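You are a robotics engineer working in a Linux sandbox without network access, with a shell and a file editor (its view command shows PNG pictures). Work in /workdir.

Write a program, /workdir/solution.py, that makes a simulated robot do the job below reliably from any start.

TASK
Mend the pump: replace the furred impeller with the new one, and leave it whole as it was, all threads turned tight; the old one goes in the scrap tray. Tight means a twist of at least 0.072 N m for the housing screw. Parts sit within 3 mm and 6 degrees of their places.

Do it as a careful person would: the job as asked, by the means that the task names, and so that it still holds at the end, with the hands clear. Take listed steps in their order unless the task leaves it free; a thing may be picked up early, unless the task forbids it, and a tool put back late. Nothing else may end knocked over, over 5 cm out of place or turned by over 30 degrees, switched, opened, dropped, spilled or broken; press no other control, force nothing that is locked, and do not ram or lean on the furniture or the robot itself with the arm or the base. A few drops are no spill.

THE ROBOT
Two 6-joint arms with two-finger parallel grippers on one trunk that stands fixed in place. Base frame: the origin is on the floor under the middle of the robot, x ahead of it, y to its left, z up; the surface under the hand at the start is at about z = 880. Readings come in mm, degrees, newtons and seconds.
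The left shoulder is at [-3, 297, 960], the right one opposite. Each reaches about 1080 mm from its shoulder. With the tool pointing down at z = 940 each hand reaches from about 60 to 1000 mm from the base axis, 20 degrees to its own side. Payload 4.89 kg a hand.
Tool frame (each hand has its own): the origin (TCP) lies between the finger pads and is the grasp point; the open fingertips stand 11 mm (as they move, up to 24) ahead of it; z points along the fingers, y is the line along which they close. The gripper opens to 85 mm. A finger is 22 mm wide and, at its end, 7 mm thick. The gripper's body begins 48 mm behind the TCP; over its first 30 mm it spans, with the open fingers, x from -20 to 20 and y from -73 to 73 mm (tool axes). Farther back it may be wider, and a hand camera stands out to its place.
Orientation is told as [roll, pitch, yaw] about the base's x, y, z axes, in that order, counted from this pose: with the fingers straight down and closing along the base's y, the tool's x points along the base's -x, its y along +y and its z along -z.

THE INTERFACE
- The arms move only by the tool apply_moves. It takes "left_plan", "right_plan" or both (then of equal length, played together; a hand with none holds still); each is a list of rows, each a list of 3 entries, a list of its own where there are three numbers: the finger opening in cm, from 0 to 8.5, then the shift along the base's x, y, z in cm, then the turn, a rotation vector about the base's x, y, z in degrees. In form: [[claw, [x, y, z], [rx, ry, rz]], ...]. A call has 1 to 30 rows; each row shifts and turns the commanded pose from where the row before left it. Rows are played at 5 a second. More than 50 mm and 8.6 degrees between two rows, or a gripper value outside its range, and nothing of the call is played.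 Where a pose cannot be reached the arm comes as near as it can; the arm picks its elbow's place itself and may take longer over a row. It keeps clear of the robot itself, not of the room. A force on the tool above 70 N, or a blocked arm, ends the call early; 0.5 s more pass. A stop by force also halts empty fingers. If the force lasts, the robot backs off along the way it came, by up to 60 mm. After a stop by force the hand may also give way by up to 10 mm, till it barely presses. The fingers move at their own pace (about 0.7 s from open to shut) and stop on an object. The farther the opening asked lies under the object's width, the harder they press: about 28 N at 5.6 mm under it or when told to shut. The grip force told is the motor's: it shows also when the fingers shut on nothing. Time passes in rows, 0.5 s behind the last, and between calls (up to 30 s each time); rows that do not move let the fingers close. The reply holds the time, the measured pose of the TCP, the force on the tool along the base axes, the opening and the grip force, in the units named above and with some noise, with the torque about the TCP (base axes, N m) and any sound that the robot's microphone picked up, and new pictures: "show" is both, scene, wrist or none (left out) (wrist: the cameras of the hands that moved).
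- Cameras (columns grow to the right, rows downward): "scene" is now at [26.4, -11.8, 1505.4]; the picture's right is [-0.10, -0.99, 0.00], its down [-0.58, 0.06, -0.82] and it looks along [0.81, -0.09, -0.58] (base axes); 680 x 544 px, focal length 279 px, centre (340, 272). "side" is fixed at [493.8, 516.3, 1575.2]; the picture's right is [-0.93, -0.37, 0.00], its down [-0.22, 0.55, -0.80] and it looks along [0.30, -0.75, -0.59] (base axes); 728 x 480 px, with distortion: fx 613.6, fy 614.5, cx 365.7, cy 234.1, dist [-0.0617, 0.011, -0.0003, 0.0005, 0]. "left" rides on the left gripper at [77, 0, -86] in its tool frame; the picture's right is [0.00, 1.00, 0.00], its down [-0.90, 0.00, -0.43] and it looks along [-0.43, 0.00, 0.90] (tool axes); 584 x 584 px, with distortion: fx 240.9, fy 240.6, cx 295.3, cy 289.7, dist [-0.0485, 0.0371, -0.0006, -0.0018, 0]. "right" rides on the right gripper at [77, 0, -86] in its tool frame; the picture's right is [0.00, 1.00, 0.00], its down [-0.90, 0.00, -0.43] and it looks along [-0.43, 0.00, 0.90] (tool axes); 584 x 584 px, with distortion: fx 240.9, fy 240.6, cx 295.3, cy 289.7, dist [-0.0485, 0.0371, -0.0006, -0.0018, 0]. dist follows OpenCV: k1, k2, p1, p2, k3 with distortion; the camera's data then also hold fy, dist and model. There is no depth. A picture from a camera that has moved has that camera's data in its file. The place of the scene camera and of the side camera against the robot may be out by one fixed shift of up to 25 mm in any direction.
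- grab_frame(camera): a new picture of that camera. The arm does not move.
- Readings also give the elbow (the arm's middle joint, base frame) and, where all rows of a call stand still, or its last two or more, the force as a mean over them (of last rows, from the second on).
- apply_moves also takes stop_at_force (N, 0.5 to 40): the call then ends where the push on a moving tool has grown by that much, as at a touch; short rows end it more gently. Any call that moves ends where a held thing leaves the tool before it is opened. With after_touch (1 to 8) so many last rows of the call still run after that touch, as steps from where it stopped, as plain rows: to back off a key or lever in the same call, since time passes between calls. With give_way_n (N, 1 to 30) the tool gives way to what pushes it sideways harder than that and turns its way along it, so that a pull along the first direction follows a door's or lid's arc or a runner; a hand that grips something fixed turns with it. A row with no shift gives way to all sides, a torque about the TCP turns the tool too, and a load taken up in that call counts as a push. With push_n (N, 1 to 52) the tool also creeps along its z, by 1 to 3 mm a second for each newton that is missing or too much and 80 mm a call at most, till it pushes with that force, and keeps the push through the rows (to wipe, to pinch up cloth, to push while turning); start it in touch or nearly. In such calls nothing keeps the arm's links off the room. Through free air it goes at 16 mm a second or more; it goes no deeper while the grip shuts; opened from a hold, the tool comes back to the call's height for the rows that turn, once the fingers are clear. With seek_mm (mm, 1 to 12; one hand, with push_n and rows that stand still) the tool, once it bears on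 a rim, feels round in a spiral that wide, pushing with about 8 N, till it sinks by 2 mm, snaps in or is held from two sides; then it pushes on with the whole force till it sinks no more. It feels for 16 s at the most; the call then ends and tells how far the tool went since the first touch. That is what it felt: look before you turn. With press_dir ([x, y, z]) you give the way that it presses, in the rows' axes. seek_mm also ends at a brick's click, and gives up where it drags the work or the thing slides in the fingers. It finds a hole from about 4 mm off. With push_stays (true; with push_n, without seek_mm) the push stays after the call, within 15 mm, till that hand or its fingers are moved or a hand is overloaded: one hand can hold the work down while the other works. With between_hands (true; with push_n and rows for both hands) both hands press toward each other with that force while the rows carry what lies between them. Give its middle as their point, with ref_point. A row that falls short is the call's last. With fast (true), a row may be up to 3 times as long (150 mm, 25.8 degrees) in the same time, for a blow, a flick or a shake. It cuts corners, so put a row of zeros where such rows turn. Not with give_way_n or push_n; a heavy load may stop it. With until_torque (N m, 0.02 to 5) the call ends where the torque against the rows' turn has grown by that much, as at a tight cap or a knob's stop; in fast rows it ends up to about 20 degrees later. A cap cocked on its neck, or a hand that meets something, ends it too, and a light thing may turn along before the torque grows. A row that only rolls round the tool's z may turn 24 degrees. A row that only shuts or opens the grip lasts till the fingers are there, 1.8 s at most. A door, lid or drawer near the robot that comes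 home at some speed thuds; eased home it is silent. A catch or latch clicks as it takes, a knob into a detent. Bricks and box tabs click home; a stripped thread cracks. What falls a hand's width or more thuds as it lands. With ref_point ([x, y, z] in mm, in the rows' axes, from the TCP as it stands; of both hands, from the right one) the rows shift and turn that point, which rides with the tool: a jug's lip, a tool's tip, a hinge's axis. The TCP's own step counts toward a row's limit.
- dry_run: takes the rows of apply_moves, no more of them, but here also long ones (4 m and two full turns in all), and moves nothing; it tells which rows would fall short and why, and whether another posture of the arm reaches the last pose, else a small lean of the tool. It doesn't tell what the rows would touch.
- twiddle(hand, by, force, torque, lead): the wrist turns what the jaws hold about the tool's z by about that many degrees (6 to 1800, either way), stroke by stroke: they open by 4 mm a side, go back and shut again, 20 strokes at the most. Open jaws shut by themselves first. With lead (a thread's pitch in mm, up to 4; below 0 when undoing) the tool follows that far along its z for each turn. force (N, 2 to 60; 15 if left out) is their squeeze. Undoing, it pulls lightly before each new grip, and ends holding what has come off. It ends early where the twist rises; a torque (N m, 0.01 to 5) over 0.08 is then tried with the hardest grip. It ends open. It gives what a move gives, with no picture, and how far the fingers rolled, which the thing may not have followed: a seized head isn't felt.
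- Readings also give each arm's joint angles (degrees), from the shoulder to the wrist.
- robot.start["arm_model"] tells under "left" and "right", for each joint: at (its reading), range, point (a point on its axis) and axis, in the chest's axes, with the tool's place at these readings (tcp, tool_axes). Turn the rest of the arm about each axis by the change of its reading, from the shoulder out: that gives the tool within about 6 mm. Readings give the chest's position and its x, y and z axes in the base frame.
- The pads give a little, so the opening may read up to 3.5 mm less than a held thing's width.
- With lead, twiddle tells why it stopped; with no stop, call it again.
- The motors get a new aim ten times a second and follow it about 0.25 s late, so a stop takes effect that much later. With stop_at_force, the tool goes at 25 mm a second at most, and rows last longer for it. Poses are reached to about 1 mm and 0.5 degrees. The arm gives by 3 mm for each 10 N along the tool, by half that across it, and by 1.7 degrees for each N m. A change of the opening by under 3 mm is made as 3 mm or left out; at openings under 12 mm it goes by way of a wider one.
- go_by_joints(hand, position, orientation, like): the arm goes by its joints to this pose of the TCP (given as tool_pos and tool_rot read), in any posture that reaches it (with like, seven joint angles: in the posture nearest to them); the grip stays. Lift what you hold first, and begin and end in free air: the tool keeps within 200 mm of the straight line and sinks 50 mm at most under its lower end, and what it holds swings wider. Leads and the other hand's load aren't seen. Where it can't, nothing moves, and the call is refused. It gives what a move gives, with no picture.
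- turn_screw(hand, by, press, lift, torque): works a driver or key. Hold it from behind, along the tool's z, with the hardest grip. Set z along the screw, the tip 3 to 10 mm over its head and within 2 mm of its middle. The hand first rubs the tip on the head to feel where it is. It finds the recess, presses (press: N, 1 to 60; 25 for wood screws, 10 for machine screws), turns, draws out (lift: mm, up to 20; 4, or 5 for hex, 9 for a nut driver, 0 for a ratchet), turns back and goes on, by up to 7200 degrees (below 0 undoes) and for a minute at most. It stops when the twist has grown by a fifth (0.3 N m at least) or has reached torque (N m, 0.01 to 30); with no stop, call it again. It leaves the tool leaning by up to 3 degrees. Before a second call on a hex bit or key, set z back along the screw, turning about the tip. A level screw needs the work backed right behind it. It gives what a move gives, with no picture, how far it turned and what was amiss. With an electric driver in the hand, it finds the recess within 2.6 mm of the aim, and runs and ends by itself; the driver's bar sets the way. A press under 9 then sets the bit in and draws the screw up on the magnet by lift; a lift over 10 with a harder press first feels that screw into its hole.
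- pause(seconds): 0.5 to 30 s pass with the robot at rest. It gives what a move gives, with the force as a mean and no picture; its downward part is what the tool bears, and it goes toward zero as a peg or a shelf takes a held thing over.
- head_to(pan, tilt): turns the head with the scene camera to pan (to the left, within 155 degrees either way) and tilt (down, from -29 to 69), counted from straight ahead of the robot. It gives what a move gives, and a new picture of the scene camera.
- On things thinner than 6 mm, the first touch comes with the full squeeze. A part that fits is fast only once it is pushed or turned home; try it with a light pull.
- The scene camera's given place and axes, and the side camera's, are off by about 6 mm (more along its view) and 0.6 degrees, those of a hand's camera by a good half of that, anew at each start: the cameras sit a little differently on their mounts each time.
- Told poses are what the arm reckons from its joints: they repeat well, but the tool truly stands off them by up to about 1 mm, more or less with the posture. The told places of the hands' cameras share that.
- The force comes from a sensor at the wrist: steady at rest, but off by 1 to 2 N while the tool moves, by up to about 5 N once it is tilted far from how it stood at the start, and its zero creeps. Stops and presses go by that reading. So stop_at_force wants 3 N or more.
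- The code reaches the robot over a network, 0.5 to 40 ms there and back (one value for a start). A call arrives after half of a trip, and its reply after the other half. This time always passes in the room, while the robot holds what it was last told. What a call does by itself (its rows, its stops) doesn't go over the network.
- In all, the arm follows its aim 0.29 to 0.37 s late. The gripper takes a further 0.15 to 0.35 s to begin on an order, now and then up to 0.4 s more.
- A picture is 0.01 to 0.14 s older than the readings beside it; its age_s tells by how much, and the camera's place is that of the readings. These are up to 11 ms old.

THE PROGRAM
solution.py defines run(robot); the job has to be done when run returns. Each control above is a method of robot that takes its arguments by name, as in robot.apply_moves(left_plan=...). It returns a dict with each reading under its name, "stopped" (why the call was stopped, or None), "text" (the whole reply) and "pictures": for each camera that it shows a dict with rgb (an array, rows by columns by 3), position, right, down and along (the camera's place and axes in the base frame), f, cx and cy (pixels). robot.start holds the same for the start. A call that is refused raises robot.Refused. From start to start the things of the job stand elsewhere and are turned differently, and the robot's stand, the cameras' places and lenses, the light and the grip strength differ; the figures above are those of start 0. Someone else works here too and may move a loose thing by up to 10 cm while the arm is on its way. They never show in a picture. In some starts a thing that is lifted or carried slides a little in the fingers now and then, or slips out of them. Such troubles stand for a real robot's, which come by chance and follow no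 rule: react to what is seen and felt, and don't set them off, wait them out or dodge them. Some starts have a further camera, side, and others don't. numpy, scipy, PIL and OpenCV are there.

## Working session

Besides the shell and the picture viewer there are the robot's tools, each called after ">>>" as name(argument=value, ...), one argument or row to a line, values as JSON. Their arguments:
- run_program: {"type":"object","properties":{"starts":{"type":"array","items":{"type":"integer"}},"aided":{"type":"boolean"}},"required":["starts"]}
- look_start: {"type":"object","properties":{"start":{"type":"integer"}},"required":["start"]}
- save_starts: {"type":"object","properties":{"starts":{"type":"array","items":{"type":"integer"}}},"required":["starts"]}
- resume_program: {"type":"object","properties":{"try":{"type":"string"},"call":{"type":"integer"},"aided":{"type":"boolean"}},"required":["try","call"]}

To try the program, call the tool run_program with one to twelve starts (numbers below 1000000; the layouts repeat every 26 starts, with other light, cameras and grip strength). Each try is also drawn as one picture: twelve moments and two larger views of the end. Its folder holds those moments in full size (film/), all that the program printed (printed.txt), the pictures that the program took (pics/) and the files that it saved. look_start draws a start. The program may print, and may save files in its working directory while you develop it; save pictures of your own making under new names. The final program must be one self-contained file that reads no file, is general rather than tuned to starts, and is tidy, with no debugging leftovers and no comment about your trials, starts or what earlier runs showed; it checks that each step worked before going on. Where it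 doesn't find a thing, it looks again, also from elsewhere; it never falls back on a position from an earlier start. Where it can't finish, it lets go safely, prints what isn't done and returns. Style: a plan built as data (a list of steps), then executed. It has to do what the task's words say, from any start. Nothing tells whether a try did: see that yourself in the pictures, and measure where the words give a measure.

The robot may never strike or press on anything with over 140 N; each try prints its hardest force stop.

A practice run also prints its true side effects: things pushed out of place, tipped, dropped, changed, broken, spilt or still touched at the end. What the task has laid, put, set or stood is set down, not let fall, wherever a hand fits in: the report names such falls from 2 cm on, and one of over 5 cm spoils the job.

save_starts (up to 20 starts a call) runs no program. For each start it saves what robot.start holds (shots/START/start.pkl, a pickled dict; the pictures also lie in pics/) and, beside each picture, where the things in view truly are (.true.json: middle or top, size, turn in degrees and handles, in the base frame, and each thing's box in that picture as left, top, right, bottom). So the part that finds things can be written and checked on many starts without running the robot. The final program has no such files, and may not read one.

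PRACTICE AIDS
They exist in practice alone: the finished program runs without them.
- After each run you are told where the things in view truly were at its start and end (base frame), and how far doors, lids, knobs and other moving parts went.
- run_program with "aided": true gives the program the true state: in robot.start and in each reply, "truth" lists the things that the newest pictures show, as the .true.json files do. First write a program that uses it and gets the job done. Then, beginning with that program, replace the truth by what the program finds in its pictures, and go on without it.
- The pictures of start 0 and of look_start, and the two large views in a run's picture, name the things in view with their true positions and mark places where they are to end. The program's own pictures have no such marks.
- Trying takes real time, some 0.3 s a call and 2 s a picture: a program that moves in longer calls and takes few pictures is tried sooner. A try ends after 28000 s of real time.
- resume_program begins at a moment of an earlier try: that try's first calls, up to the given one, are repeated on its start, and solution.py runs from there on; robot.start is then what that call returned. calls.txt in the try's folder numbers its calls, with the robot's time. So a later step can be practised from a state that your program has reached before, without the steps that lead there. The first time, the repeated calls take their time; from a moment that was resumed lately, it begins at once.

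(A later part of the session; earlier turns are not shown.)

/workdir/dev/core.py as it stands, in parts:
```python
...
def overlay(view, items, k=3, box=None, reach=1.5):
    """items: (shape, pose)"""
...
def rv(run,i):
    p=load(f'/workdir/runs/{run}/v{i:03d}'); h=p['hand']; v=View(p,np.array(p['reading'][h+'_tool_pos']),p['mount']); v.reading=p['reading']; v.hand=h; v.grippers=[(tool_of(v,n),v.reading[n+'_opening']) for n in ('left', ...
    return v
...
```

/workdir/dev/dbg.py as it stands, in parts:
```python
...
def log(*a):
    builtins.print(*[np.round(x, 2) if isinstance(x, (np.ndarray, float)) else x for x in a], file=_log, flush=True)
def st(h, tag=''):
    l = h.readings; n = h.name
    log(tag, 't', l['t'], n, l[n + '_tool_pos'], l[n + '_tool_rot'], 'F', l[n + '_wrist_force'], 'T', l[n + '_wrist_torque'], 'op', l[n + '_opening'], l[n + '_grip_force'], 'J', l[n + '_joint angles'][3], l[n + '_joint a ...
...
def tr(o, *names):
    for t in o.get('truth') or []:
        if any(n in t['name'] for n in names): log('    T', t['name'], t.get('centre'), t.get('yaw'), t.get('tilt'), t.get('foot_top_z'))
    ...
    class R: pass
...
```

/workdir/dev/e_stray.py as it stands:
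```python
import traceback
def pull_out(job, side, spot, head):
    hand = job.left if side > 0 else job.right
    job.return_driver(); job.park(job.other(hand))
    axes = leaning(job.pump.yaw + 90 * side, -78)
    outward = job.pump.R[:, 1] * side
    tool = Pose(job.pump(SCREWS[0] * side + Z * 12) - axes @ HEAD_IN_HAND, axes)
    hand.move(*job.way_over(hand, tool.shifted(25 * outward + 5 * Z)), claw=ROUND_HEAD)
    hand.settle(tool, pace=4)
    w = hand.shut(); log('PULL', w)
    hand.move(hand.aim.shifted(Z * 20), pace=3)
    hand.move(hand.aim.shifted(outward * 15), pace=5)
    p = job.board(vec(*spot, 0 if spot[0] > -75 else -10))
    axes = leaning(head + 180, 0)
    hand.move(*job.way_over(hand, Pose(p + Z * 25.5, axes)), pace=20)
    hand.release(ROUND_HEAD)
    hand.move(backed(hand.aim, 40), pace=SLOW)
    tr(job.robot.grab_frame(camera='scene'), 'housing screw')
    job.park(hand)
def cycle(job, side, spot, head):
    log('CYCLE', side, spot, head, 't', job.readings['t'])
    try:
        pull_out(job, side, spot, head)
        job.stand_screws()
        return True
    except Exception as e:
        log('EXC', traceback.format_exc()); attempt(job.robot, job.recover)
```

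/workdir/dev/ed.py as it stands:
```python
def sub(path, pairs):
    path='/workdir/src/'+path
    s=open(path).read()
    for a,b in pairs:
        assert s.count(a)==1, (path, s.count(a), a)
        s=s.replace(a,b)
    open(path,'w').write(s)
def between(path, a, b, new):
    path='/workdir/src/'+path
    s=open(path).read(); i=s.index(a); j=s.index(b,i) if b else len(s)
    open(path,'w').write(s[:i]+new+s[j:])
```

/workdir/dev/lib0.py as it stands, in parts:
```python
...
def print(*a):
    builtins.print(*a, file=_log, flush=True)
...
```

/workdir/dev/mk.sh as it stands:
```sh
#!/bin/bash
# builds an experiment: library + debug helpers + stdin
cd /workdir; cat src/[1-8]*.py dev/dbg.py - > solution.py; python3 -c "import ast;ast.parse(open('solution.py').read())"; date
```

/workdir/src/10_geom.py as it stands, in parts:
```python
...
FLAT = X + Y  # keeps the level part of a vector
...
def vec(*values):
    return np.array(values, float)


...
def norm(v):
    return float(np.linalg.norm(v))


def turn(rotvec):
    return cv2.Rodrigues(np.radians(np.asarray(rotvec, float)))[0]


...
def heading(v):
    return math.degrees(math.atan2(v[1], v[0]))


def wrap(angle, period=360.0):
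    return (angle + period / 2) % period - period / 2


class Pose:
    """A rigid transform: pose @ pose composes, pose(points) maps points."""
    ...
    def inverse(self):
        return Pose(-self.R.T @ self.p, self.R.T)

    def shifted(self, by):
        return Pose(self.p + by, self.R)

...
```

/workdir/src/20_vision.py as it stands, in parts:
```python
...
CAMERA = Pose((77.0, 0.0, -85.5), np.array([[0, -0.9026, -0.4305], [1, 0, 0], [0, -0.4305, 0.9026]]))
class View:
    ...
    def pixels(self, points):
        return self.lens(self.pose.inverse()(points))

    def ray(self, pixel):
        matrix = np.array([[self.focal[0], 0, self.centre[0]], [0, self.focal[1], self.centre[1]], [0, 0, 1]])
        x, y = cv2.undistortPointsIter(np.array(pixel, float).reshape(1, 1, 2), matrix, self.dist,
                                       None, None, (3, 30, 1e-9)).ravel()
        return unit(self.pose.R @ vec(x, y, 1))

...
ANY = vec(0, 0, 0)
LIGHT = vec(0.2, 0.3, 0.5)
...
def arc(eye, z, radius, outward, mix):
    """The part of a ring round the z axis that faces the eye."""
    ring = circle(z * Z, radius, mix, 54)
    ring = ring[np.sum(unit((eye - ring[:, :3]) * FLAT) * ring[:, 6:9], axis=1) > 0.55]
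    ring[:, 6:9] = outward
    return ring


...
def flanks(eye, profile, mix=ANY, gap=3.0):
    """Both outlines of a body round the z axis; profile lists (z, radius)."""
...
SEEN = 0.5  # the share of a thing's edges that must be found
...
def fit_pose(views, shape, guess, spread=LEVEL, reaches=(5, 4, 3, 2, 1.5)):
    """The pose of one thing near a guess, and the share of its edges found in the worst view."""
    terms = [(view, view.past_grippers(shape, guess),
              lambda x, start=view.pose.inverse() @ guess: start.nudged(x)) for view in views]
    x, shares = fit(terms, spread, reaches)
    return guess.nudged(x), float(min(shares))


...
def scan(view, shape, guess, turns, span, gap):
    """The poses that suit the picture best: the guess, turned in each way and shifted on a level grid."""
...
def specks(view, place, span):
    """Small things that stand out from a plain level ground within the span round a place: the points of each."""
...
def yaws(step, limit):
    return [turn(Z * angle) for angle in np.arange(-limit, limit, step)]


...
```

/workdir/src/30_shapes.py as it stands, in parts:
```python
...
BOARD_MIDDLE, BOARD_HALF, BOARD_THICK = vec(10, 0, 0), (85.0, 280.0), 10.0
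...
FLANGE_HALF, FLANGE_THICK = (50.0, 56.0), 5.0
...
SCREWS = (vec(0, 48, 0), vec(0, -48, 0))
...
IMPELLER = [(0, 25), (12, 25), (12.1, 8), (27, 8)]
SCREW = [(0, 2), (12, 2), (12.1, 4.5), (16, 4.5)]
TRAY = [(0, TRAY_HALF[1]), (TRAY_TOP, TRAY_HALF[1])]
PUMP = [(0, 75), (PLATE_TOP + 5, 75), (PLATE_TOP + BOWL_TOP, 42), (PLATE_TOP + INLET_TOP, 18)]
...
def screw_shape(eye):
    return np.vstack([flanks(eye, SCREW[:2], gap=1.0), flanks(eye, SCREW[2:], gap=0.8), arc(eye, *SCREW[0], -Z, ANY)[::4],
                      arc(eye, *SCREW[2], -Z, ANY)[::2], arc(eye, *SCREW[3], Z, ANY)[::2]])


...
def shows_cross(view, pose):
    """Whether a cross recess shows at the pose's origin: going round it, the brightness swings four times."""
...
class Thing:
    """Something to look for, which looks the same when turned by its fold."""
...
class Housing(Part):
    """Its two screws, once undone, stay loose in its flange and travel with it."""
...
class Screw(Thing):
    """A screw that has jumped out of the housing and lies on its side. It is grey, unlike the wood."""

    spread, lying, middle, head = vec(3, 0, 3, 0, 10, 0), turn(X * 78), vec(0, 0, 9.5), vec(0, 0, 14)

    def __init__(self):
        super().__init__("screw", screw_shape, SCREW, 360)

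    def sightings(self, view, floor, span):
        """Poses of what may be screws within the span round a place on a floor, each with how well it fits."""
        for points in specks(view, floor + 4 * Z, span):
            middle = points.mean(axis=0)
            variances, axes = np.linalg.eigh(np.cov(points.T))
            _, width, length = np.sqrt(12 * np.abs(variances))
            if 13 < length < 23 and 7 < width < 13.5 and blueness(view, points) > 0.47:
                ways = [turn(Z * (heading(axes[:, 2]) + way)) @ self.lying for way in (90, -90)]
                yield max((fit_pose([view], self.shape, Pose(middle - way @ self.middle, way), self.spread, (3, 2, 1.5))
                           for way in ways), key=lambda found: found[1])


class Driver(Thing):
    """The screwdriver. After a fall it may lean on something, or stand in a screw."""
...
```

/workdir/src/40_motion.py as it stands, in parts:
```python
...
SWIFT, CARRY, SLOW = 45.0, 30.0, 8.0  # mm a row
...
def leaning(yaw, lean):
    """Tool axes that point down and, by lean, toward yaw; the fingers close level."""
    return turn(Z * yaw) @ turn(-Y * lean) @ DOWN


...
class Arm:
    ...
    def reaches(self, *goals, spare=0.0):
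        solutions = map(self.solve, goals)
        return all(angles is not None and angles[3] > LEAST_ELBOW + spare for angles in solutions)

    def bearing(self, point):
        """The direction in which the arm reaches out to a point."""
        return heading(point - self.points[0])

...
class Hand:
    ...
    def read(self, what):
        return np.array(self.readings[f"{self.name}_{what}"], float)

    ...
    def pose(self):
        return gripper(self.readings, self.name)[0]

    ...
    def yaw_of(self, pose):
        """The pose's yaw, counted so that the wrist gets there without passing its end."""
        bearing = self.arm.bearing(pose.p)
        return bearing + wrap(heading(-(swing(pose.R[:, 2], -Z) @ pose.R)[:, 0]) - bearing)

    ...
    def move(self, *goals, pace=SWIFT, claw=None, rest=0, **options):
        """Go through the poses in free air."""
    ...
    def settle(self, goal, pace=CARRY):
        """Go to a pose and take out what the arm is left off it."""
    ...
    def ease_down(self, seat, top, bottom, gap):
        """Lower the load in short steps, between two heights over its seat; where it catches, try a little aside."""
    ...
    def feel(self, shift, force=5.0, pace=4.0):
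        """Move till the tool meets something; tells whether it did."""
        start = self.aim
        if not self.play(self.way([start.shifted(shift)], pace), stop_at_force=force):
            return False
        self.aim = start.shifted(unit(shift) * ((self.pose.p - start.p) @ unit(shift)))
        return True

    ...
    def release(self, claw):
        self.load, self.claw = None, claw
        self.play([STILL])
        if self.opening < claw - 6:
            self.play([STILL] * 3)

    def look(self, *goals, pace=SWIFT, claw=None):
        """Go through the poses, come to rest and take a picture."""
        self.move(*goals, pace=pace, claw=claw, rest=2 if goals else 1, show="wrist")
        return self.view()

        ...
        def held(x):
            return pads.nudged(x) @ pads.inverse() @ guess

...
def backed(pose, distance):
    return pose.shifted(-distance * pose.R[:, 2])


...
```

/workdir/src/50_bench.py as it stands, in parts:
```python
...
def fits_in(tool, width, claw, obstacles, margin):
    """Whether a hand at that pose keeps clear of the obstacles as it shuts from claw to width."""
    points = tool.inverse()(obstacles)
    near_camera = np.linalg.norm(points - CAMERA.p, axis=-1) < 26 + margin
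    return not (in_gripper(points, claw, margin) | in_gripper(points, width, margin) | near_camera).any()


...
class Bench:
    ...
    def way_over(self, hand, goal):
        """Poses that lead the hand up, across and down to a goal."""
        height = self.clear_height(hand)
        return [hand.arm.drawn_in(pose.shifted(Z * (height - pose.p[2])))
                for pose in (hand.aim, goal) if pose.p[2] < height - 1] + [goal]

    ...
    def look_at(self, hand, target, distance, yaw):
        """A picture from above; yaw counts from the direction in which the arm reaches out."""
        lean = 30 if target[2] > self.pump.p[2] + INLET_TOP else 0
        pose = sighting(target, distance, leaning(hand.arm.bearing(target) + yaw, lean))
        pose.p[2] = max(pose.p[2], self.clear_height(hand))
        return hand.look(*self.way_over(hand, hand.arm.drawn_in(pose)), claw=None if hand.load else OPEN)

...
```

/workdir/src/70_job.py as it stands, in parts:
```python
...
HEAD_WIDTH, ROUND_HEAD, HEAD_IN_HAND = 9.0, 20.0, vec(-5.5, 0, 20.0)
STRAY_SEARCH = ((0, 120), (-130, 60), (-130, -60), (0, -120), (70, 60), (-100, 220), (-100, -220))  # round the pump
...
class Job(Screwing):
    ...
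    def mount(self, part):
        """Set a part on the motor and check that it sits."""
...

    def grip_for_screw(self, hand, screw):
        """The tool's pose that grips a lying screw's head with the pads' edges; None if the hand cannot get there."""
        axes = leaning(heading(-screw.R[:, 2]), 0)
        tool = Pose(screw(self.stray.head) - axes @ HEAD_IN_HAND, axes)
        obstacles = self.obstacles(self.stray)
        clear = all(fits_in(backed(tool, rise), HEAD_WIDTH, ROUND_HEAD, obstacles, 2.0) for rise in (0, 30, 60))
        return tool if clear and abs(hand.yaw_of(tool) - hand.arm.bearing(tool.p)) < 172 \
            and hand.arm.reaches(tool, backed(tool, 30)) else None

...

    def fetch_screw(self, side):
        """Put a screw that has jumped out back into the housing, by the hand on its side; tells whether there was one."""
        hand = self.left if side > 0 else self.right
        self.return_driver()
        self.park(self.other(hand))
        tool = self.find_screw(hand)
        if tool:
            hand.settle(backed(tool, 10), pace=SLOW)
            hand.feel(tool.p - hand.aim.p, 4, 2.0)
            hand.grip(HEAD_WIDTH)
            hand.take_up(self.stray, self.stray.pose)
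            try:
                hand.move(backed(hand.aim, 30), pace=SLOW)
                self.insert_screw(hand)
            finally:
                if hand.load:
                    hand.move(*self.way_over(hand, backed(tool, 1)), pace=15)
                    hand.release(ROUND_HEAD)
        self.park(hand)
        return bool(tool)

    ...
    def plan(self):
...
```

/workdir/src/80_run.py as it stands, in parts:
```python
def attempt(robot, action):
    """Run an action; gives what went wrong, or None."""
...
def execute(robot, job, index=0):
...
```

View /tmp/a.png

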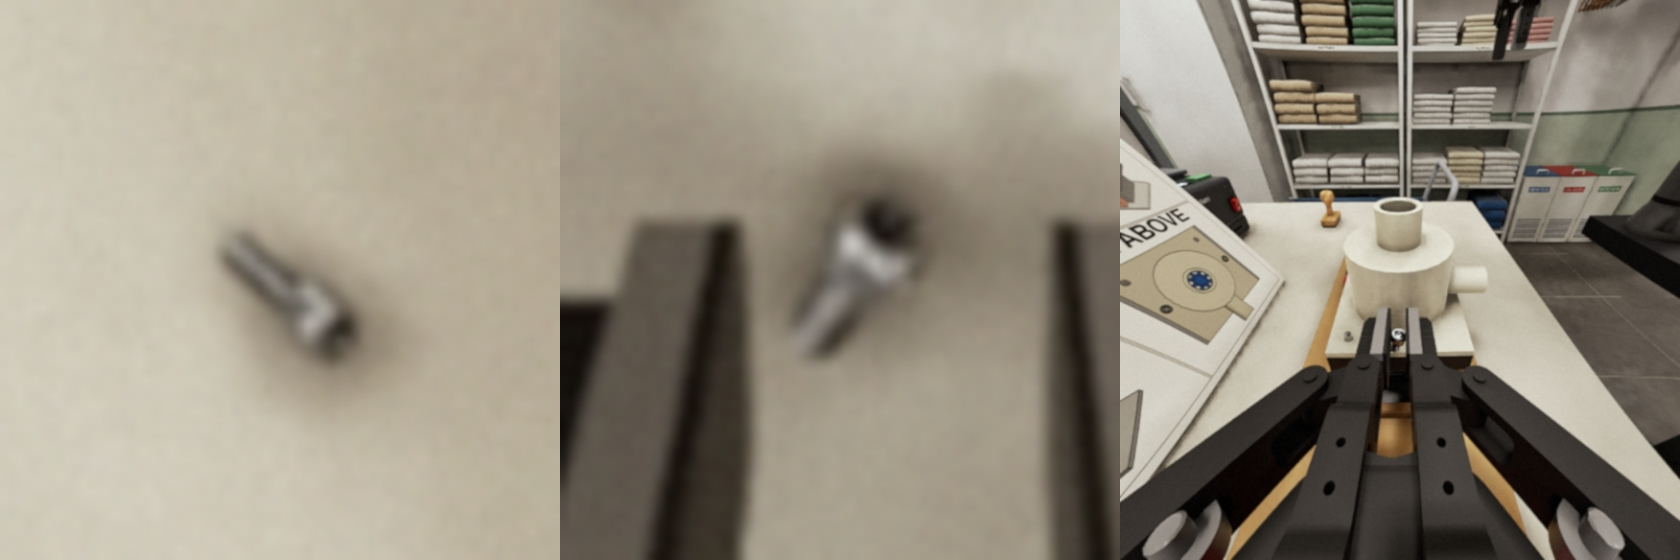

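```bash
cd /workdir && cat > dev/t71.py <<'EOF'
import sys; sys.path.insert(0,'/workdir/dev')
from core import *
def bp(v,c,px,z):
    p=np.array([int(c[0])-35+px[0]/8-.5,int(c[1])-35+px[1]/8-.5]); r=v.ray(p); return v.pose.p+r*(z-v.pose.p[2])/r[2]
v=rv('045_start200',7); c=v.pixels(vec(655,82,884))
a=bp(v,c,(230,242),882); b=bp(v,c,(338,335),885); print(a,b,heading(b-a),norm(b-a))
v=rv('045_start200',8); c=v.pixels(vec(655,82,884))
a=bp(v,c,(808-560,345),882); b=bp(v,c,(887-560,225),885); print(a,b,heading(b-a),norm(b-a))
for i in (5,6,7,8):
    v=rv('045_start200',i); print(i,v.reading['t'],[ (t['centre'],t['yaw'],t['tilt']) for t in v.reading['truth'] if 'screw' in t['name']], v.pose.p)
print([t for t in v.reading['truth'] if 'housing screw' in t['name']])
EOF
python3 dev/t71.py
```

```text
[647.88895645  77.7794495  882.        ] [661.37783299  85.95419944 885.        ] 31.217387698002245 16.055414254998762
[647.76061757  77.61145634 882.        ] [661.26896086  85.81393131 885.        ] 31.266771298589596 16.08589239496084
5 385.5 [([655.0, 82.0, 883.0], -71.0, 78), ([795.0, -18.0, 962.0], 127.0, 0), ([854.0, -146.0, 905.0], -90.0, 22)] [ 771.16372844   84.20598813 1157.48702052]
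6 390.3 [([655.0, 82.0, 883.0], -71.0, 78), ([795.0, -18.0, 962.0], 127.0, 0), ([854.0, -146.0, 905.0], -90.0, 22)] [ 778.42022268  -17.53660651 1158.56798241]
7 393.8 [([655.0, 82.0, 883.0], -71.0, 78), ([795.0, -18.0, 962.0], 127.0, 0), ([854.0, -146.0, 905.0], -90.0, 22)] [ 727.17017876  176.05478834 1158.43706551]
8 398.4 [([655.0, 82.0, 883.0], -71.0, 78), ([795.0, -18.0, 962.0], 127.0, 0), ([854.0, -146.0, 905.0], -90.0, 22)] [ 710.86223833  156.59823426 1016.11839209]
[{'name': 'housing screw', 'centre': [655.0, 82.0, 883.0], 'size': [9.0, 9.0, 16.0], 'yaw': -71.0, 'tilt': 78, 'foot_top_z': [876.0, 891.0]}, {'name': 'housing screw', 'centre': [795.0, -18.0, 962.0], 'size': [9.0, 9.0, 16.0], 'yaw': 127.0, 'tilt': 0, 'foot_top_z': [954.0, 970.0]}]
```

```bash
cd /workdir && cat dev/t67.py; cat > dev/t72.py <<'EOF'
import sys; sys.path.insert(0,'/workdir/dev')
from core import *
S=Screw()
ims=[]
for i in (7,8):
    v=rv('045_start200',i)
    for pts in specks(v, vec(655,82,884), 28):
        m=pts.mean(0)
        if norm(m-vec(655,82,884))>8: continue
        for gap in (0.7,1.0,1.4):
            c=Pose(-S.middle)
            shape=lambda eye: (lambda s:(s.__setitem__((slice(None),2),s[:,2]-9.5),s)[1])(screw_shape(eye+S.middle))
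            g=scan(v,shape,Pose(m,S.lying),yaws(4,180),4,gap)[0]
            p=g@c
            print(i,gap,p(S.head),heading(p.R[:,2]))
            q,sh=fit_pose([v],screw_shape,p,S.spread,(2,1.5))
            print('   fit',q(S.head),heading(q.R[:,2]),sh)
        t=Pose(vec(647.8,77.7,882),turn(Z*(31.2+90))@S.lying)
        print('true head',t(S.head))
        ims+=[cv2.resize(overlay(v,[(screw_shape,x)],500),(500,500)) for x in (p,t)]
cv2.imwrite('/tmp/a.png',np.hstack(ims)[...,::-1])
EOF
python3 dev/t72.py
```

```text
import sys; sys.path.insert(0,'/workdir/dev')
from core import *
import core, time
core.log=lambda *a: None
h=Housing()
for i in (65,66,67,69,70,73,76):
    v=rv('040_start211',i); t=time.time()
    p,s=h.detect(v,vec(607,80,885),110)
    q,s2=h.detect(v,vec(745,80,956),50)
    print(i,np.round(p.p,1),round(p.yaw,1),round(p.tilt,1),round(s,2),'| at pump',np.round(q.p),round(q.yaw),round(q.tilt,1),round(s2,2),round(time.time()-t,1))
sc=Screw()
for i in (65,66,67,69,70,73,76,78,80):
    v=rv('040_start211',i)
    print(i,[(np.round(p(sc.head)).tolist(),round(heading(p.R[:,2])),round(s,2)) for p,s in sc.sightings(v,vec(690,50,880),180)])
7 0.7 [661.0202347   85.34540994 884.93560261] 37.99999999999999
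   fit [660.97031748  85.29440955 884.92056757] 36.14855075500638 0.6
7 1.0 [660.50786556  85.26503744 884.93560261] 26.000000000000007
   fit [660.80954713  85.5970319  885.02417203] 26.14690116175934 0.7090909090909091
7 1.4 [660.10786556  85.26503744 884.93560261] 26.000000000000007
   fit [660.7848252   85.52944793 885.08956949] 25.65005620163912 0.7090909090909091
true head [659.51341498  84.79389627 884.91076367]
8 0.7 [661.59943282  83.93226529 884.93560261] 26.000000000000007
   fit [661.25654923  84.05371745 884.88141331] 27.756917948449008 0.5769230769230769
8 1.0 [661.85519626  84.3035348  884.93560261] 29.999999999999986
   fit [661.99830464  84.63905495 884.99760441] 28.91882996038693 0.6153846153846154
8 1.4 [661.59943282  86.03226529 884.93560261] 26.000000000000007
   fit [661.67015283  86.00322633 884.94640747] 25.561329712109956 0.6923076923076923
true head [659.51341498  84.79389627 884.91076367]
```

View /tmp/a.png

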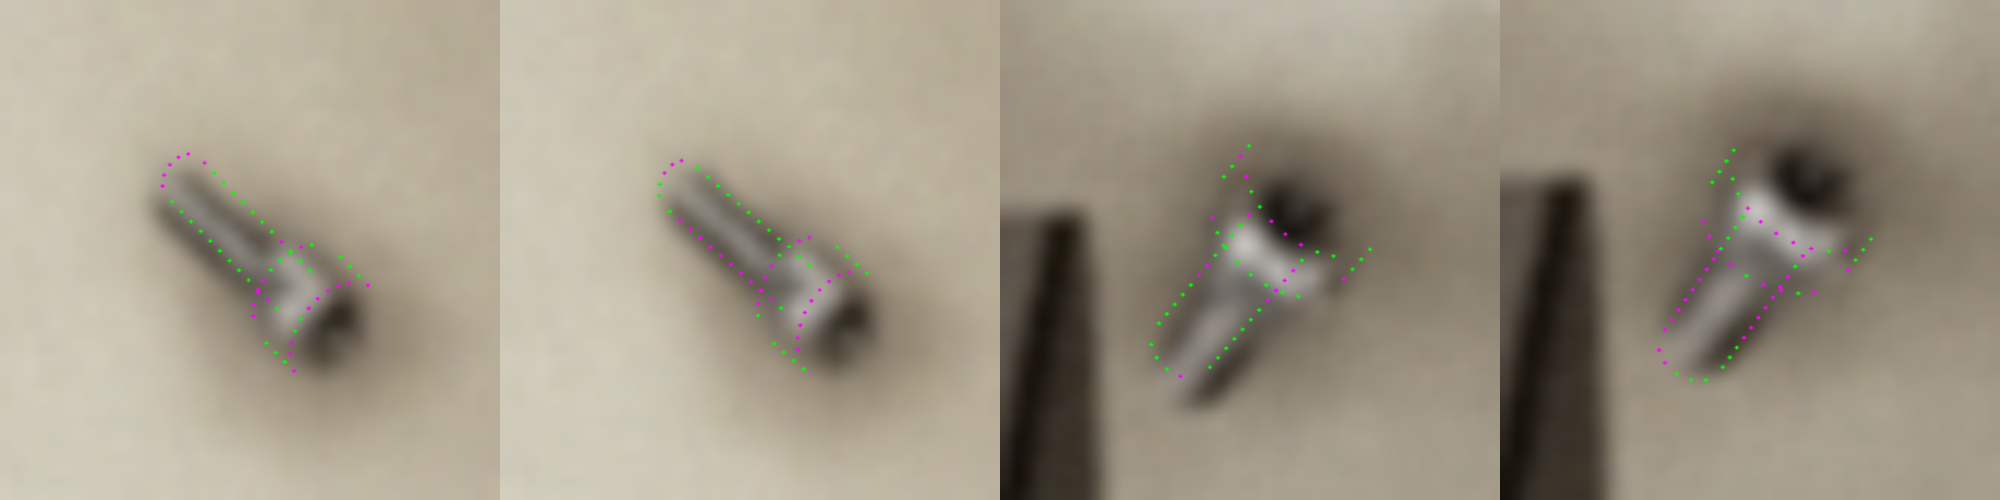

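```bash
cd /workdir && cat > dev/t72.py <<'EOF'
import sys; sys.path.insert(0,'/workdir/dev')
from core import *
S=Screw()
def screw_shape(eye):
    return np.vstack([flanks(eye, SCREW[:2], -LIGHT, 0.7), arc(eye, *SCREW[0], -Z, -LIGHT)[::2], flanks(eye, SCREW[2:], gap=1.0),
                      arc(eye, *SCREW[2], -Z, ANY)[::3]])
ims=[]
for run,i,c in (('045_start200',7,vec(655,82,884)),('045_start200',8,vec(655,82,884))):
    v=rv(run,i)
    for pts in specks(v, c, 28):
        m=pts.mean(0)
        if norm(m-c)>8: continue
        for gap in (0.7,1.0,1.4):
            c2=Pose(-S.middle)
            shape=lambda eye: (lambda s:(s.__setitem__((slice(None),2),s[:,2]-9.5),s)[1])(screw_shape(eye+S.middle))
            g=scan(v,shape,Pose(m,S.lying),yaws(4,180),4,gap)[0]
            p=g@c2
            print(i,gap,p(S.head),heading(p.R[:,2]))
            q,sh=fit_pose([v],screw_shape,p,S.spread,(2,1.5))
            print('   fit',q(S.head),heading(q.R[:,2]),sh)
        t=Pose(vec(647.8,77.7,882),turn(Z*(31.2+90))@S.lying)
        print('true head',t(S.head))
        ims+=[cv2.resize(overlay(v,[(screw_shape,x)],500),(500,500)) for x in (q,t)]
cv2.imwrite('/tmp/a.png',np.hstack(ims)[...,::-1])
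EOF
python3 dev/t72.py
```

```text
7 0.7 [660.10786556  83.86503744 884.93560261] 26.000000000000007
   fit [661.07227506  83.75066881 885.10919109] 26.99208139647843 0.5818181818181818
7 1.0 [662.50786556  82.26503744 884.93560261] 26.000000000000007
   fit [662.49491461  81.60013529 884.87117371] 24.289377531380357 0.5454545454545454
7 1.4 [661.363629    82.73630696 884.93560261] 29.999999999999986
   fit [661.63112076  82.48425106 884.95805426] 30.405836887395157 0.4
true head [659.51341498  84.79389627 884.91076367]
8 0.7 [660.13619867  91.99364467 884.93560261] 94.00000000000001
   fit [660.24890243  91.86439261 884.90652508] 95.47321909572183 0.3888888888888889
8 1.0 [661.04324324  92.50436691 884.93560261] 90.00000000000001
   fit [660.63073012  92.84522095 885.00805337] 92.04877755265642 0.34545454545454546
8 1.4 [662.4558365   91.26153021 884.93560261] 82.00000000000001
   fit [661.90178507  90.68621136 884.79811487] 81.86844093242537 0.3333333333333333
true head [659.51341498  84.79389627 884.91076367]
```

```bash
cd /workdir && cat dev/ed.py && cat > /tmp/e.py <<'EOF'
import sys; sys.path.insert(0,'dev')
from ed import *
sub('30_shapes.py',[
("SCREW = [(0, 2), (12, 2), (12.1, 4.5), (16, 4.5)]\n","SCREW = [(-14, 2), (-2, 2), (-1.9, 4.5), (2, 4.5)]  # from the middle of its head\n"),
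("""    return np.vstack([flanks(eye, SCREW[:2], gap=1.0), flanks(eye, SCREW[2:], gap=0.8), arc(eye, *SCREW[0], -Z, ANY)[::4],
                      arc(eye, *SCREW[2], -Z, ANY)[::2], arc(eye, *SCREW[3], Z, ANY)[::2]])
""","""    return np.vstack([flanks(eye, SCREW[:2], gap=1.0), arc(eye, *SCREW[0], -Z, ANY)[::4], flanks(eye, SCREW[2:], gap=0.8),
                      arc(eye, *SCREW[2], -Z, ANY)[::2], arc(eye, *SCREW[3], Z, ANY)[::2]])
"""),
("    spread, lying, middle, head = vec(3, 0, 3, 0, 10, 0), turn(X * 78), vec(0, 0, 9.5), vec(0, 0, 14)\n",
 "    spread, lying, tip = vec(3, 0, 3, 0, 10, 0), turn(X * 78), SCREW[0][0] * Z\n"),
("""            middle = points.mean(axis=0)
            variances, axes = np.linalg.eigh(np.cov(points.T))
            _, width, length = np.sqrt(12 * np.abs(variances))
""","""            _, width, length = np.sqrt(12 * np.abs(np.linalg.eigvalsh(np.cov(points.T))))
"""),
("""                ways = [turn(Z * (heading(axes[:, 2]) + way)) @ self.lying for way in (90, -90)]
                yield max((fit_pose([view], self.shape, Pose(middle - way @ self.middle, way), self.spread, (3, 2, 1.5))
                           for way in ways), key=lambda found: found[1])
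""","""                guess = scan(view, self.shape, Pose(points.mean(axis=0) + 0.9 * Z, self.lying), yaws(4, 180), 7, 1.0)[0]
                yield fit_pose([view], self.shape, guess, self.spread, (2, 1.5))
"""),
])
between('70_job.py',"    def grip_for_screw(self","    def fetch_screw(self",'''    def has_room(self, hand, tool):
        """Whether the hand can come down to that pose, near the stray screw."""
        obstacles = self.obstacles(self.stray)
        return all(fits_in(backed(tool, rise), HEAD_WIDTH, ROUND_HEAD, obstacles, 2.0) for rise in (0, 30, 60)) \\
            and abs(hand.yaw_of(tool) - hand.arm.bearing(tool.p)) < 172 and hand.arm.reaches(tool, backed(tool, 30))

    def strays(self, view, place, span):
        """Poses of what may be screws on the board or the table, the likeliest first."""
        found = []
        for floor in (0, -BOARD_THICK):
            for pose, share in self.stray.sightings(view, vec(*place[:2], self.board.p[2] + floor), span):
                on_board = np.all(np.abs(self.board.inverse()(pose.p) - BOARD_MIDDLE)[:2] < BOARD_HALF)
                log('      speck', floor, pose.p, heading(pose.R[:, 2]), share)  #D
                if share > SEEN and on_board == (floor == 0):
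                    found.append((pose, share))
        return [pose for pose, _ in sorted(found, key=lambda each: -each[1])]

    def close_in(self, hand, screw):
        """Look at what may be a screw from right over it; gives its pose, or None."""
        self.stray.pose = screw
        for height, yaw in product((35, 80, 160), sorted(range(-135, 136, 45), key=abs)):
            axes = leaning(hand.arm.bearing(screw.p) + yaw, 0)
            tool = Pose(screw(self.stray.tip / 2) + height * Z - axes @ (CAMERA.p * FLAT), axes)
            if self.has_room(hand, tool):
                view = hand.look(*self.way_over(hand, tool), claw=ROUND_HEAD)
                return next(iter(self.strays(view, screw.p, 30)), None)
        return None

    def find_screw(self, hand):
        """Search round the pump for a lying screw; gives the pose that grips its head with the pads' edges, or None."""
        for x, y in STRAY_SEARCH:
            place = self.board(vec(x, y * hand.side, 0))
            guesses = self.strays(self.look_at(hand, place, 240, 0), place, 140)[:3]
            for screw in filter(None, (self.close_in(hand, guess) for guess in guesses)):
                self.stray.pose, axes = screw, leaning(heading(-screw.R[:, 2]), 0)
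                tool = Pose(screw.p - axes @ HEAD_IN_HAND, axes)
                log('      room', self.has_room(hand, tool))  #D
                if self.has_room(hand, tool):
                    return tool
        return None

    def insert_screw(self, hand):
        """Stand the held screw in its hole, with the fingers reaching in from the side."""
        axes = leaning(self.pump.yaw + 90 * hand.side, -self.stray.pose.tilt)
        seat = Pose(self.pump(SCREWS[0] * hand.side) - axes @ hand.held(self.stray.tip), axes)
        view = hand.look(*self.way_over(hand, seat.shifted(self.pump.R @ vec(0, 15 * hand.side, 20))), pace=20)
        pump, share = fit_pose([view], housing_shape, self.pump, vec(2, 2, 2, 0, 0, 0))
        log('      pump', pump.p - self.pump.p, share); tr(self.readings, 'housing screw'); log('      mid', (hand.pose @ hand.held)(-6 * Z))  #D
        seat = seat.shifted((pump.p - self.pump.p) * FLAT * (share > SEEN))
        hand.ease_down(seat, FLANGE_THICK + 4, FLANGE_THICK - 2.2, 0.8)
        hand.feel(-Z * (hand.pose.p[2] - seat.p[2] + 1.5), 3, 1.0)
        st(hand, 'inserted'); log('      left', hand.pose.p - seat.p)  #D
        hand.release(ROUND_HEAD)
        hand.move(backed(hand.aim, 30), pace=SLOW)

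''')
sub('70_job.py',[("            hand.settle(backed(tool, 10), pace=SLOW)\n            hand.feel(tool.p","            hand.move(*self.way_over(hand, backed(tool, 30)))\n            hand.settle(backed(tool, 10), pace=SLOW)\n            hand.feel(tool.p")])
EOF
python3 /tmp/e.py && cat dev/mock.py | head -150; cat dev/mockall.sh
```

```text
def sub(path, pairs):
    path='/workdir/src/'+path
    s=open(path).read()
    for a,b in pairs:
        assert s.count(a)==1, (path, s.count(a), a)
        s=s.replace(a,b)
    open(path,'w').write(s)
def between(path, a, b, new):
    path='/workdir/src/'+path
    s=open(path).read(); i=s.index(a); j=s.index(b,i) if b else len(s)
    open(path,'w').write(s[:i]+new+s[j:])
"""Kinematic stand-in for the robot: checks logic and reach only."""
import sys, os, json, glob, pickle, builtins
os.makedirs('/tmp/mock', exist_ok=True); os.chdir('/tmp/mock')
for _f in sorted(glob.glob('/workdir/src/*.py')) + ['/workdir/dev/dbg.py']: exec(compile(open(_f).read(), _f, 'exec'))
def save(*a): pass
cv2.imwrite = lambda *a: None
def solid(profile): return np.vstack([circle(z * Z, np.interp(z, *np.array(profile).T), count=36)[:, :3] for z in np.r_[np.arange(0, profile[-1][0], 5), np.array(profile)[:, 0]]])
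HULL = dict(housing=np.vstack([solid(HOUSING), rectangle(50, 56, 5)[:, :3]] + [circle((x, 0, 35), 14, axes=(Y, Z), count=16)[:, :3] for x in (-68, -55, -42)]), strainer=solid(STRAINER), old=solid(IMPELLER), new=solid(IMPELLER),
            tray=rectangle(*TRAY_HALF, TRAY_TOP)[:, :3], driver=solid(DRIVER), motor=np.vstack([rectangle(50, 56, z)[:, :3] for z in (0, -15, -30)]),
            card=np.vstack([line((158 + z * .35, -140, z), (158 + z * .35, 300, z), X, gap=15)[:, :3] for z in range(0, 260, 15)]))
class Refused(Exception): pass
class Mock:
    Refused = Refused
    def __init__(self, s, events=()):
        d = pickle.load(open(f'/workdir/shots/{s}/start.pkl', 'rb')); self.start = d; self.t = 0; self.calls = 0; self.pics = 0
        T = {}
        for f in glob.glob(f'/workdir/shots/{s}/pics/*.true.json'):
            for t in json.load(open(f))['things']: T[t['name']] = t
        h = T['pump housing']['centre']; self.board = upright((h[0] + 9, h[1], 890))
        self.pump = self.board.shifted(Z * 66)
        c = T.get('cross screwdriver', dict(centre=self.board((60, -175, 15)), yaw=-90)); yaw = c['yaw']
        drv = Pose((0, 0, 0), turn(Z * (yaw + 90)) @ turn(X * 93.2)); drv.p = vec(*c['centre'][:2], 907) - drv.R[:, 2] * vec(102, 102, 0)
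        n = T.get('new impeller', dict(centre=self.board((-30, -140, 13)), tilt=0, foot_top_z=[890]))
        new = Pose((*n['centre'][:2], n['foot_top_z'][0]))
        if n['tilt'] > 5: R = turn(Y * -n['tilt']); new = Pose(vec(*n['centre']) - R @ Z * 13.5, R)
        tr_ = T.get('drainpump scrap') or T.get('scrap tray')
        tray = upright((*(tr_.get('top') or tr_['centre'])[:2], 890), tr_['yaw']) if tr_ else self.board @ upright((10, 180, 0), 90)
        self.th = dict(housing=self.pump, strainer=self.pump, old=self.pump, new=new, tray=tray, driver=drv)
        self.screw = [6.8, 6.8]; self.over = [0, 0]
        chest = Pose(d['chest position'], np.array(d['chest axes'], float).T)
        self.arm = {n: Arm(d['arm_model'][n], chest) for n in ('left', 'right')}
        self.cmd = {n: gripper(d, n)[0] for n in self.arm}; self.op = {n: 85. for n in self.arm}
        self.q = {n: self.arm[n].at for n in self.arm}; self.hold = {n: None for n in self.arm}
        self.events = list(events); self.F = 0; self.Tq = 0; self.push = 0
    def reply(self, stopped=None, show=()):
        self.calls += 1
        r = dict(t=round(self.t, 1), stopped=stopped, text='', pictures={})
        for n, c in self.cmd.items():
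            c = c.shifted(Z * self.push) if self.hold[n] else c
            r[n + '_tool_pos'] = list(np.round(c.p, 1)); r[n + '_tool_rot'] = list(Rotation.from_matrix(c.R @ DOWN.T).as_euler('xyz', degrees=True))
            r[n + '_opening'] = self.op[n]; r[n + '_wrist_force'] = [0, 0, self.push * 3]; r[n + '_wrist_torque'] = list(-c.R[:, 2] * self.Tq); r[n + '_grip_force'] = 0
            r[n + '_joint angles'] = list(np.round(self.q[n], 1))
            if n in show:
                self.pics += 1
                cam = c @ CAMERA
                r['pictures'][n] = dict(rgb=np.full((584, 584, 3), 120, np.uint8), position=cam.p, right=cam.R[:, 0], down=cam.R[:, 1], along=cam.R[:, 2], f=240, cx=292, cy=292)
        return r
    def head_to(self, pan, tilt):
        r = self.reply(); r['pictures']['scene'] = self.start['pictures']['scene']; return r
    def grab_frame(self, camera): return self.reply()
    def pause(self, seconds): self.t += seconds; return self.reply()
    def support(self, name, p):
        if name == 'driver': return 907
        if norm((p - self.pump.p)[:2]) < 30: return 956
        if norm((p - self.th['tray'].p)[:2]) < 30: return 894
        return 890 if p[0] > self.board.p[0] - 75 else 880
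    def clearance(self, n, tool):
        held = [h[0] for h in self.hold.values() if h]
        def warn(what):
            if (what, n) != self.last or self.t > self.last_t + 3: builtins.print('   CLOSE', n, what, round(self.t), np.round(tool.p - self.pump.p))
            self.last, self.last_t = (what, n), self.t
        pts = {k: self.th[k](HULL[k]) for k in self.th if k not in held}
        pts['motor'] = self.pump(HULL['motor']); pts['card'] = self.board(HULL['card'])
        for k, p in pts.items():
            local = tool.inverse()(p); local = local[(np.abs(local[:, :2]).max(axis=1) > 20) | (local[:, 2] < -30)] if k != 'motor' else local
            if k in ('old', 'strainer', 'new') and norm(self.th[k].p - self.th['housing'].p) < 20: continue
            if k == 'driver' and abs(tool.inverse()(self.th[k](Z * 60))[1]) < 4: continue
            if not fits_in(Pose(), self.op[n], self.op[n], local, 2.0): warn(k)
        if self.hold[n] and self.hold[n][0] == 'driver':
            d = tool @ self.hold[n][1]
            for k, p in pts.items():
                q = d.inverse()(p); r = np.interp(q[:, 2], *np.array(DRIVER).T, -99, -99)
                if (np.hypot(q[:, 0], q[:, 1]) < r + 4.5).any() and not (k in ('housing', 'motor') and min(norm((self.pump.inverse()(d(TIP)) - s)[:2]) for s in SCREWS) < 4): warn('driver-' + k)
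        o = 'left' if n == 'right' else 'right'
        mine = tool(np.vstack([rectangle(37, 57, z, gap=12)[:, :3] for z in range(-50, -250, -20)] + [CAMERA.p + 26 * v for v in np.vstack([np.eye(3), -np.eye(3)])]))
        if not fits_in(self.cmd[o], self.op[o], self.op[o], mine, 3.0): warn('other hand')
    last, last_t = None, 0
    def apply_moves(self, left_plan=None, right_plan=None, show=None, stop_at_force=None, until_torque=None, ref_point=None, push_n=None, seek_mm=None, press_dir=None):
        n, plan = ('left', left_plan) if left_plan else ('right', right_plan); assert 1 <= len(plan) <= 30
        json.dumps([plan, ref_point]); stopped = None
        ref = self.cmd[n].R.T @ np.array(ref_point) if ref_point else np.zeros(3)
        c = self.cmd[n]
        for claw, sh, by in plan:
            sh = np.array(sh) * 10; new = c.turned(turn(by), c(ref)).shifted(sh); roll = np.array(by) @ c.R[:, 2]
            pure = norm(np.array(by) - roll * c.R[:, 2]) < 0.3 and norm(sh) < .01
            if norm(new.p - c.p) > 50 or norm(by) > (24 if pure else 8.6): raise AssertionError(('row too long', sh, by))
            c = new
        for claw, sh, by in plan:
            sh = np.array(sh) * 10; c = self.cmd[n]; new = c.turned(turn(by), c(ref)).shifted(sh)
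            self.t += max(0.2, norm(sh) / 25 if stop_at_force else 0)
            q = self.arm[n].solve(new)
            if q is None: builtins.print('   UNREACHABLE', n, np.round(new.p), round(self.t)); stopped = 'fell short'; break
            if abs(q[6]) > 172 or abs(q[6] - self.q[n][6]) > 60: builtins.print('   WRIST', n, q[6], self.q[n][6], round(self.t))
            if q[3] < 9: builtins.print('   ELBOW', n, q[3], round(self.t))
            self.q[n] = q; self.cmd[n] = new; self.push = 0
            if not self.hold[n] and stop_at_force:
                b = new.inverse()(self.th['driver'].p)
                if norm(b[:2]) < 5 and b[2] < -49.3: self.cmd[n] = new = backed(new, -49.3 - b[2]); stopped = 'palm'
            for t in (0.5, 1.0): self.clearance(n, Pose(c.p + t * (new.p - c.p), turn(np.array(by) * t) @ c.R))
            if self.hold[n]:
                name, rel = self.hold[n]; pose = new @ rel
                if name == 'driver' and abs(pose.R[2, 2]) > .9:
                    for k, s in enumerate(SCREWS):
                        tip = self.pump.inverse()(pose(TIP)) - s
                        if norm(tip[:2]) < 2 and tip[2] < self.screw[k] + 1:
                            self.push = max(0, self.screw[k] - tip[2]); roll = np.array(by) @ new.R[:, 2]
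                            v = self.screw[k] - roll / 280 * .6
                            if v < 6.8: self.over[k] += roll
                            self.Tq = self.over[k] * .0065; self.screw[k] = min(12.0, max(6.8, v))
                            if stop_at_force or until_torque and self.Tq > until_torque: stopped = 'touch'
                    if not self.push: self.Tq = 0
                elif pose.p[2] < self.support(name, pose.p) - .01 and sh[2] < 0:
                    self.cmd[n] = new = new.shifted(Z * (self.support(name, pose.p) - pose.p[2])); stopped = 'touch'
                if name == 'housing' and sh[2] > 0 and min(self.screw) < 11.8 and pose.p[2] < 965: stopped = 'stuck'; self.cmd[n] = new = c
                self.th[name] = new @ rel
                if claw > 1: self.hold[n] = None
                if self.events and self.events[0][0] == name and self.th[name].p[2] > self.events[0][1]:
                    self.events.pop(0); self.hold[n] = None; p = self.th[name]; builtins.print('   (slips)', name)
                    self.th[name] = upright((*p.p[:2], self.support(name, p.p)), p.yaw) if name != 'driver' else Pose((650, p.p[1] + 50, 897), turn(Z * 20) @ turn(X * 93.2))
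            elif claw == 0:
                for name, w, z in (('housing', 32, (60, 90)), ('strainer', 16, (35, 52)), ('old', 16, (14, 29)), ('new', 16, (14, 29)), ('driver', 30, (10, 100))):
                    pts = self.th[name].inverse()(new(np.outer(np.arange(0, 22, 2), Z)))
                    if ((np.hypot(*pts.T[:2]) < 5) & (pts[:, 2] > z[0]) & (pts[:, 2] < z[1])).any():
                        self.hold[n] = (name, new.inverse() @ self.th[name]); self.op[n] = w; break
            if not self.hold[n]: self.op[n] = claw * 10
            if stopped: break
        self.t += .5
        return self.reply(stopped, (n,) if show else ())
KEY = {'housing': 'housing', 'strainer': 'strainer', 'furred impeller': 'old', 'new impeller': 'new', 'scrap tray': 'tray', 'screwdriver': 'driver'}
def fit_pose(views, shape, guess, spread=LEVEL, reaches=()):
    for v in views: v.past_grippers(shape, guess)((v.pose.inverse() @ guess).inverse().p)
    true = {board_shape: M.board, housing_shape: M.th['housing'], driver_shape: M.th['driver'], plate_shape: M.pump, bare_plate_shape: M.pump}[shape]
    return true, .8
def scan(view, shape, *a): return [M.board]
def fit(terms, spread, reaches=()):
    for v, shape, seen in terms: shape(seen(np.zeros(len(spread))).inverse().p)
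    return np.zeros(len(spread)), [.8] * len(terms)
def tfit(self, views, guess, spread):
    p = M.th[KEY[self.name]]
    return (p, .8) if norm(p.p - guess.p) < 8 and views[-1].inside(views[-1].pixels(p.p)) else (guess, .1)
def tdetect(self, view, place, span):
    p = M.th[KEY[self.name]]
    return (p, .8) if np.abs(p.p - place)[:2].max() < span and view.inside(view.pixels(p.p)) else (Pose(place), .1)
Thing.fit, Thing.detect, Driver.detect = tfit, tdetect, tdetect
if __name__ == '__main__':
    events = eval(sys.argv[2]) if len(sys.argv) > 2 else ()
    for s in eval(sys.argv[1]):
        M = Mock(s, events); builtins.print('start', s); run(M)
        builtins.print('   t', round(M.t), 'calls', M.calls, 'pics', M.pics, M.screw, {k: np.round(v.p).tolist() for k, v in M.th.items()})
#!/bin/bash
cd /workdir; (python3 dev/mock.py "range(0,13)" "${1:-()}" > /tmp/m1.txt 2>&1 & python3 dev/mock.py "range(13,26)" "${1:-()}" > /tmp/m2.txt 2>&1; wait); cat /tmp/m1.txt /tmp/m2.txt | awk '{k=$1; if(k==p && (k=="ELBOW"||k=="WRIST")) c++; else {if(c) print "      (+"c")"; c=0; print}; p=k}' | grep -v ^Done | cut -c1-${2:-100}
```

```bash
cd /workdir && python3 - <<'EOF'
s=open('dev/mock.py').read()
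s=s.replace("Thing.fit, Thing.detect, Driver.detect = tfit, tdetect, tdetect","Thing.fit, Thing.detect, Driver.detect, Housing.detect = tfit, tdetect, tdetect, tdetect\ndef shows_cross(view, pose): return True")
open('dev/mock.py','w').write(s)
s=open('dev/e_stray.py').read()
s=s.replace("""    axes = leaning(head + 180, 0)
""","""    job.stray.pose = Pose(p + Z * 5, job.stray.lying)
    ok = [h for h in range(0, 360, 15) if job.has_room(hand, Pose(p + Z * 25.5, leaning(h + 180, 0)))]
    log('HEADINGS', ok); head = min(ok, key=lambda h: abs(wrap(h - head))); log('LAID', p, head)
    axes = leaning(head + 180, 0)
""")
open('dev/e_stray.py','w').write(s)
EOF
cat dev/e_stray.py > /tmp/exp.py; cat >> /tmp/exp.py <<'EOF'
def run(robot):
    job = Job(robot)
    whole = job.plan()
    job.plan = lambda: whole[:6]
    execute(robot, job)
    rng = np.random.default_rng(int(abs(robot.start['left_tool_pos'][0] * 10) + abs(robot.start['right_tool_pos'][1] * 10)))
    for k in range(6):
        log('MOUNT', k, 't', job.readings['t'])
        for action in (lambda: job.mount(job.housing), job.stand_screws):
            try: action()
            except Exception as e:
                log('EXC', traceback.format_exc()); attempt(robot, job.recover)
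    spots = [(-120, 60), (-50, 100), (-160, -20), (-100, 130), (-110, -40), (-95, 10)]
    for k, i in enumerate(rng.permutation(6)[:3]):
        side = job.main.side * (1, -1, 1)[k]
        cycle(job, side, (spots[i][0], spots[i][1] * side), rng.uniform(0, 360))
    attempt(robot, job.clear_hands)
    print('end')
EOF
dev/mk.sh < /tmp/exp.py; python3 dev/mock.py "[0,3,4]" "[]"
```

```text
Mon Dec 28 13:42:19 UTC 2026
start 0
   CLOSE right driver-housing 80 [ -6.  43. 180.]
   ELBOW right 6.11298685741107 81
   ELBOW right 6.11298685741107 81
   ELBOW right 6.11298685741107 82
   ELBOW right 6.767958083790045 82
   ELBOW right 7.28527924028726 83
   ELBOW right 7.28527924028726 83
   ELBOW right 7.487452123961987 83
   ELBOW right 7.409923342809379 83
   ELBOW right 7.969873525497216 83
   ELBOW right 7.918220240983792 84
   ELBOW right 7.972451477144963 84
Done: the pump has its new impeller and both screws are tight.
   t 741 calls 352 pics 93 [6.8, 6.8] {'housing': [795.0, -120.0, 956.0], 'strainer': [795.0, -120.0, 956.0], 'old': [825.0, 3.0, 894.0], 'new': [795.0, -120.0, 956.0], 'tray': [825.0, 3.0, 890.0], 'driver': [855.0, -193.0, 907.0]}
start 3
Done: the pump has its new impeller and both screws are tight.
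   t 717 calls 338 pics 92 [6.8, 6.8] {'housing': [745.0, 80.0, 956.0], 'strainer': [745.0, 80.0, 956.0], 'old': [755.0, 270.0, 894.0], 'new': [745.0, 80.0, 956.0], 'tray': [755.0, 270.0, 890.0], 'driver': [805.0, 7.0, 907.0]}
start 4
   CLOSE right driver-housing 79 [-20.  37. 179.]
   UNREACHABLE right [ 832.  -77. 1133.] 81
   UNREACHABLE right [ 832.  -77. 1133.] 81
   UNREACHABLE right [ 832.  -77. 1133.] 82
   CLOSE right driver-strainer 83 [-19.  32. 176.]
   CLOSE right driver-housing 83 [-19.  32. 176.]
   CLOSE right driver-strainer 83 [-19.  32. 176.]
   CLOSE right driver-housing 83 [-19.  32. 176.]
   CLOSE right driver-strainer 83 [-19.  32. 176.]
   CLOSE right driver-housing 83 [-19.  32. 176.]
   CLOSE right driver-strainer 83 [-19.  32. 176.]
   CLOSE right driver-housing 83 [-19.  32. 176.]
   CLOSE right driver-strainer 83 [-19.  32. 176.]
   CLOSE right driver-housing 83 [-19.  32. 176.]
   CLOSE right driver-strainer 83 [-19.  32. 176.]
   CLOSE right driver-housing 83 [-19.  32. 176.]
   CLOSE right driver-strainer 83 [-19.  32. 176.]
   CLOSE right driver-housing 83 [-19.  32. 176.]
   CLOSE right driver-strainer 83 [-19.  32. 176.]
   CLOSE right driver-housing 83 [-19.  32. 176.]
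   UNREACHABLE right [ 832.  -78. 1132.] 85
   UNREACHABLE right [ 832.  -78. 1132.] 86
   UNREACHABLE right [ 832.  -78. 1132.] 87
   CLOSE right driver-strainer 88 [-19.  31. 172.]
   CLOSE right driver-housing 88 [-19.  31. 171.]
   CLOSE right driver-strainer 88 [-19.  31. 171.]
   CLOSE right driver-housing 88 [-19.  31. 170.]
   CLOSE right driver-strainer 88 [-19.  31. 170.]
   CLOSE right driver-housing 88 [-19.  31. 169.]
   CLOSE right driver-strainer 88 [-19.  31. 169.]
   CLOSE right driver-housing 88 [-19.  31. 168.]
   CLOSE right driver-strainer 88 [-19.  31. 168.]
   CLOSE right driver-housing 88 [-19.  31. 167.]
   CLOSE right driver-strainer 88 [-19.  31. 167.]
   CLOSE right driver-housing 88 [-19.  31. 167.]
   CLOSE right driver-strainer 88 [-19.  31. 167.]
   CLOSE right driver-housing 88 [-19.  31. 166.]
   CLOSE right driver-strainer 88 [-19.  31. 166.]
   CLOSE right driver-housing 88 [-19.  31. 165.]
   CLOSE right driver-strainer 88 [-19.  31. 165.]
   CLOSE right driver-housing 89 [-19.  31. 164.]
   CLOSE right driver-strainer 89 [-19.  31. 164.]
   CLOSE right driver-housing 89 [-19.  31. 163.]
   CLOSE right driver-strainer 89 [-19.  31. 163.]
   CLOSE right driver-housing 89 [-19.  31. 162.]
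   CLOSE right driver-strainer 89 [-19.  31. 162.]
   CLOSE right driver-housing 89 [-19.  31. 161.]
   CLOSE right driver-strainer 89 [-19.  31. 161.]
   CLOSE right driver-housing 89 [-19.  31. 160.]
   CLOSE right driver-strainer 89 [-19.  31. 160.]
   CLOSE right driver-housing 89 [-19.  31. 159.]
   CLOSE right driver-strainer 89 [-19.  31. 159.]
   CLOSE right driver-housing 89 [-19.  31. 158.]
   CLOSE right driver-strainer 89 [-19.  31. 158.]
   CLOSE right driver-housing 89 [-19.  31. 158.]
   CLOSE right driver-strainer 89 [-19.  31. 158.]
   CLOSE right driver-housing 90 [-19.  31. 162.]
   CLOSE right driver-strainer 90 [-19.  31. 162.]
   CLOSE right driver-housing 90 [-19.  31. 167.]
   CLOSE right driver-strainer 90 [-19.  31. 167.]
   CLOSE right driver-housing 90 [-19.  31. 171.]
   CLOSE right driver-strainer 90 [-19.  31. 171.]
   CLOSE right driver-housing 90 [-19.  31. 176.]
Trying to undo the first screw: the screwdriver's tip has not met the screw.
Done: the pump has its new impeller and both screws are tight.
   t 792 calls 393 pics 98 [6.8, 6.8] {'housing': [845.0, -120.0, 956.0], 'strainer': [845.0, -120.0, 956.0], 'old': [855.0, 70.0, 894.0], 'new': [845.0, -120.0, 956.0], 'tray': [855.0, 70.0, 890.0], 'driver': [905.0, -193.0, 907.0]}
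```

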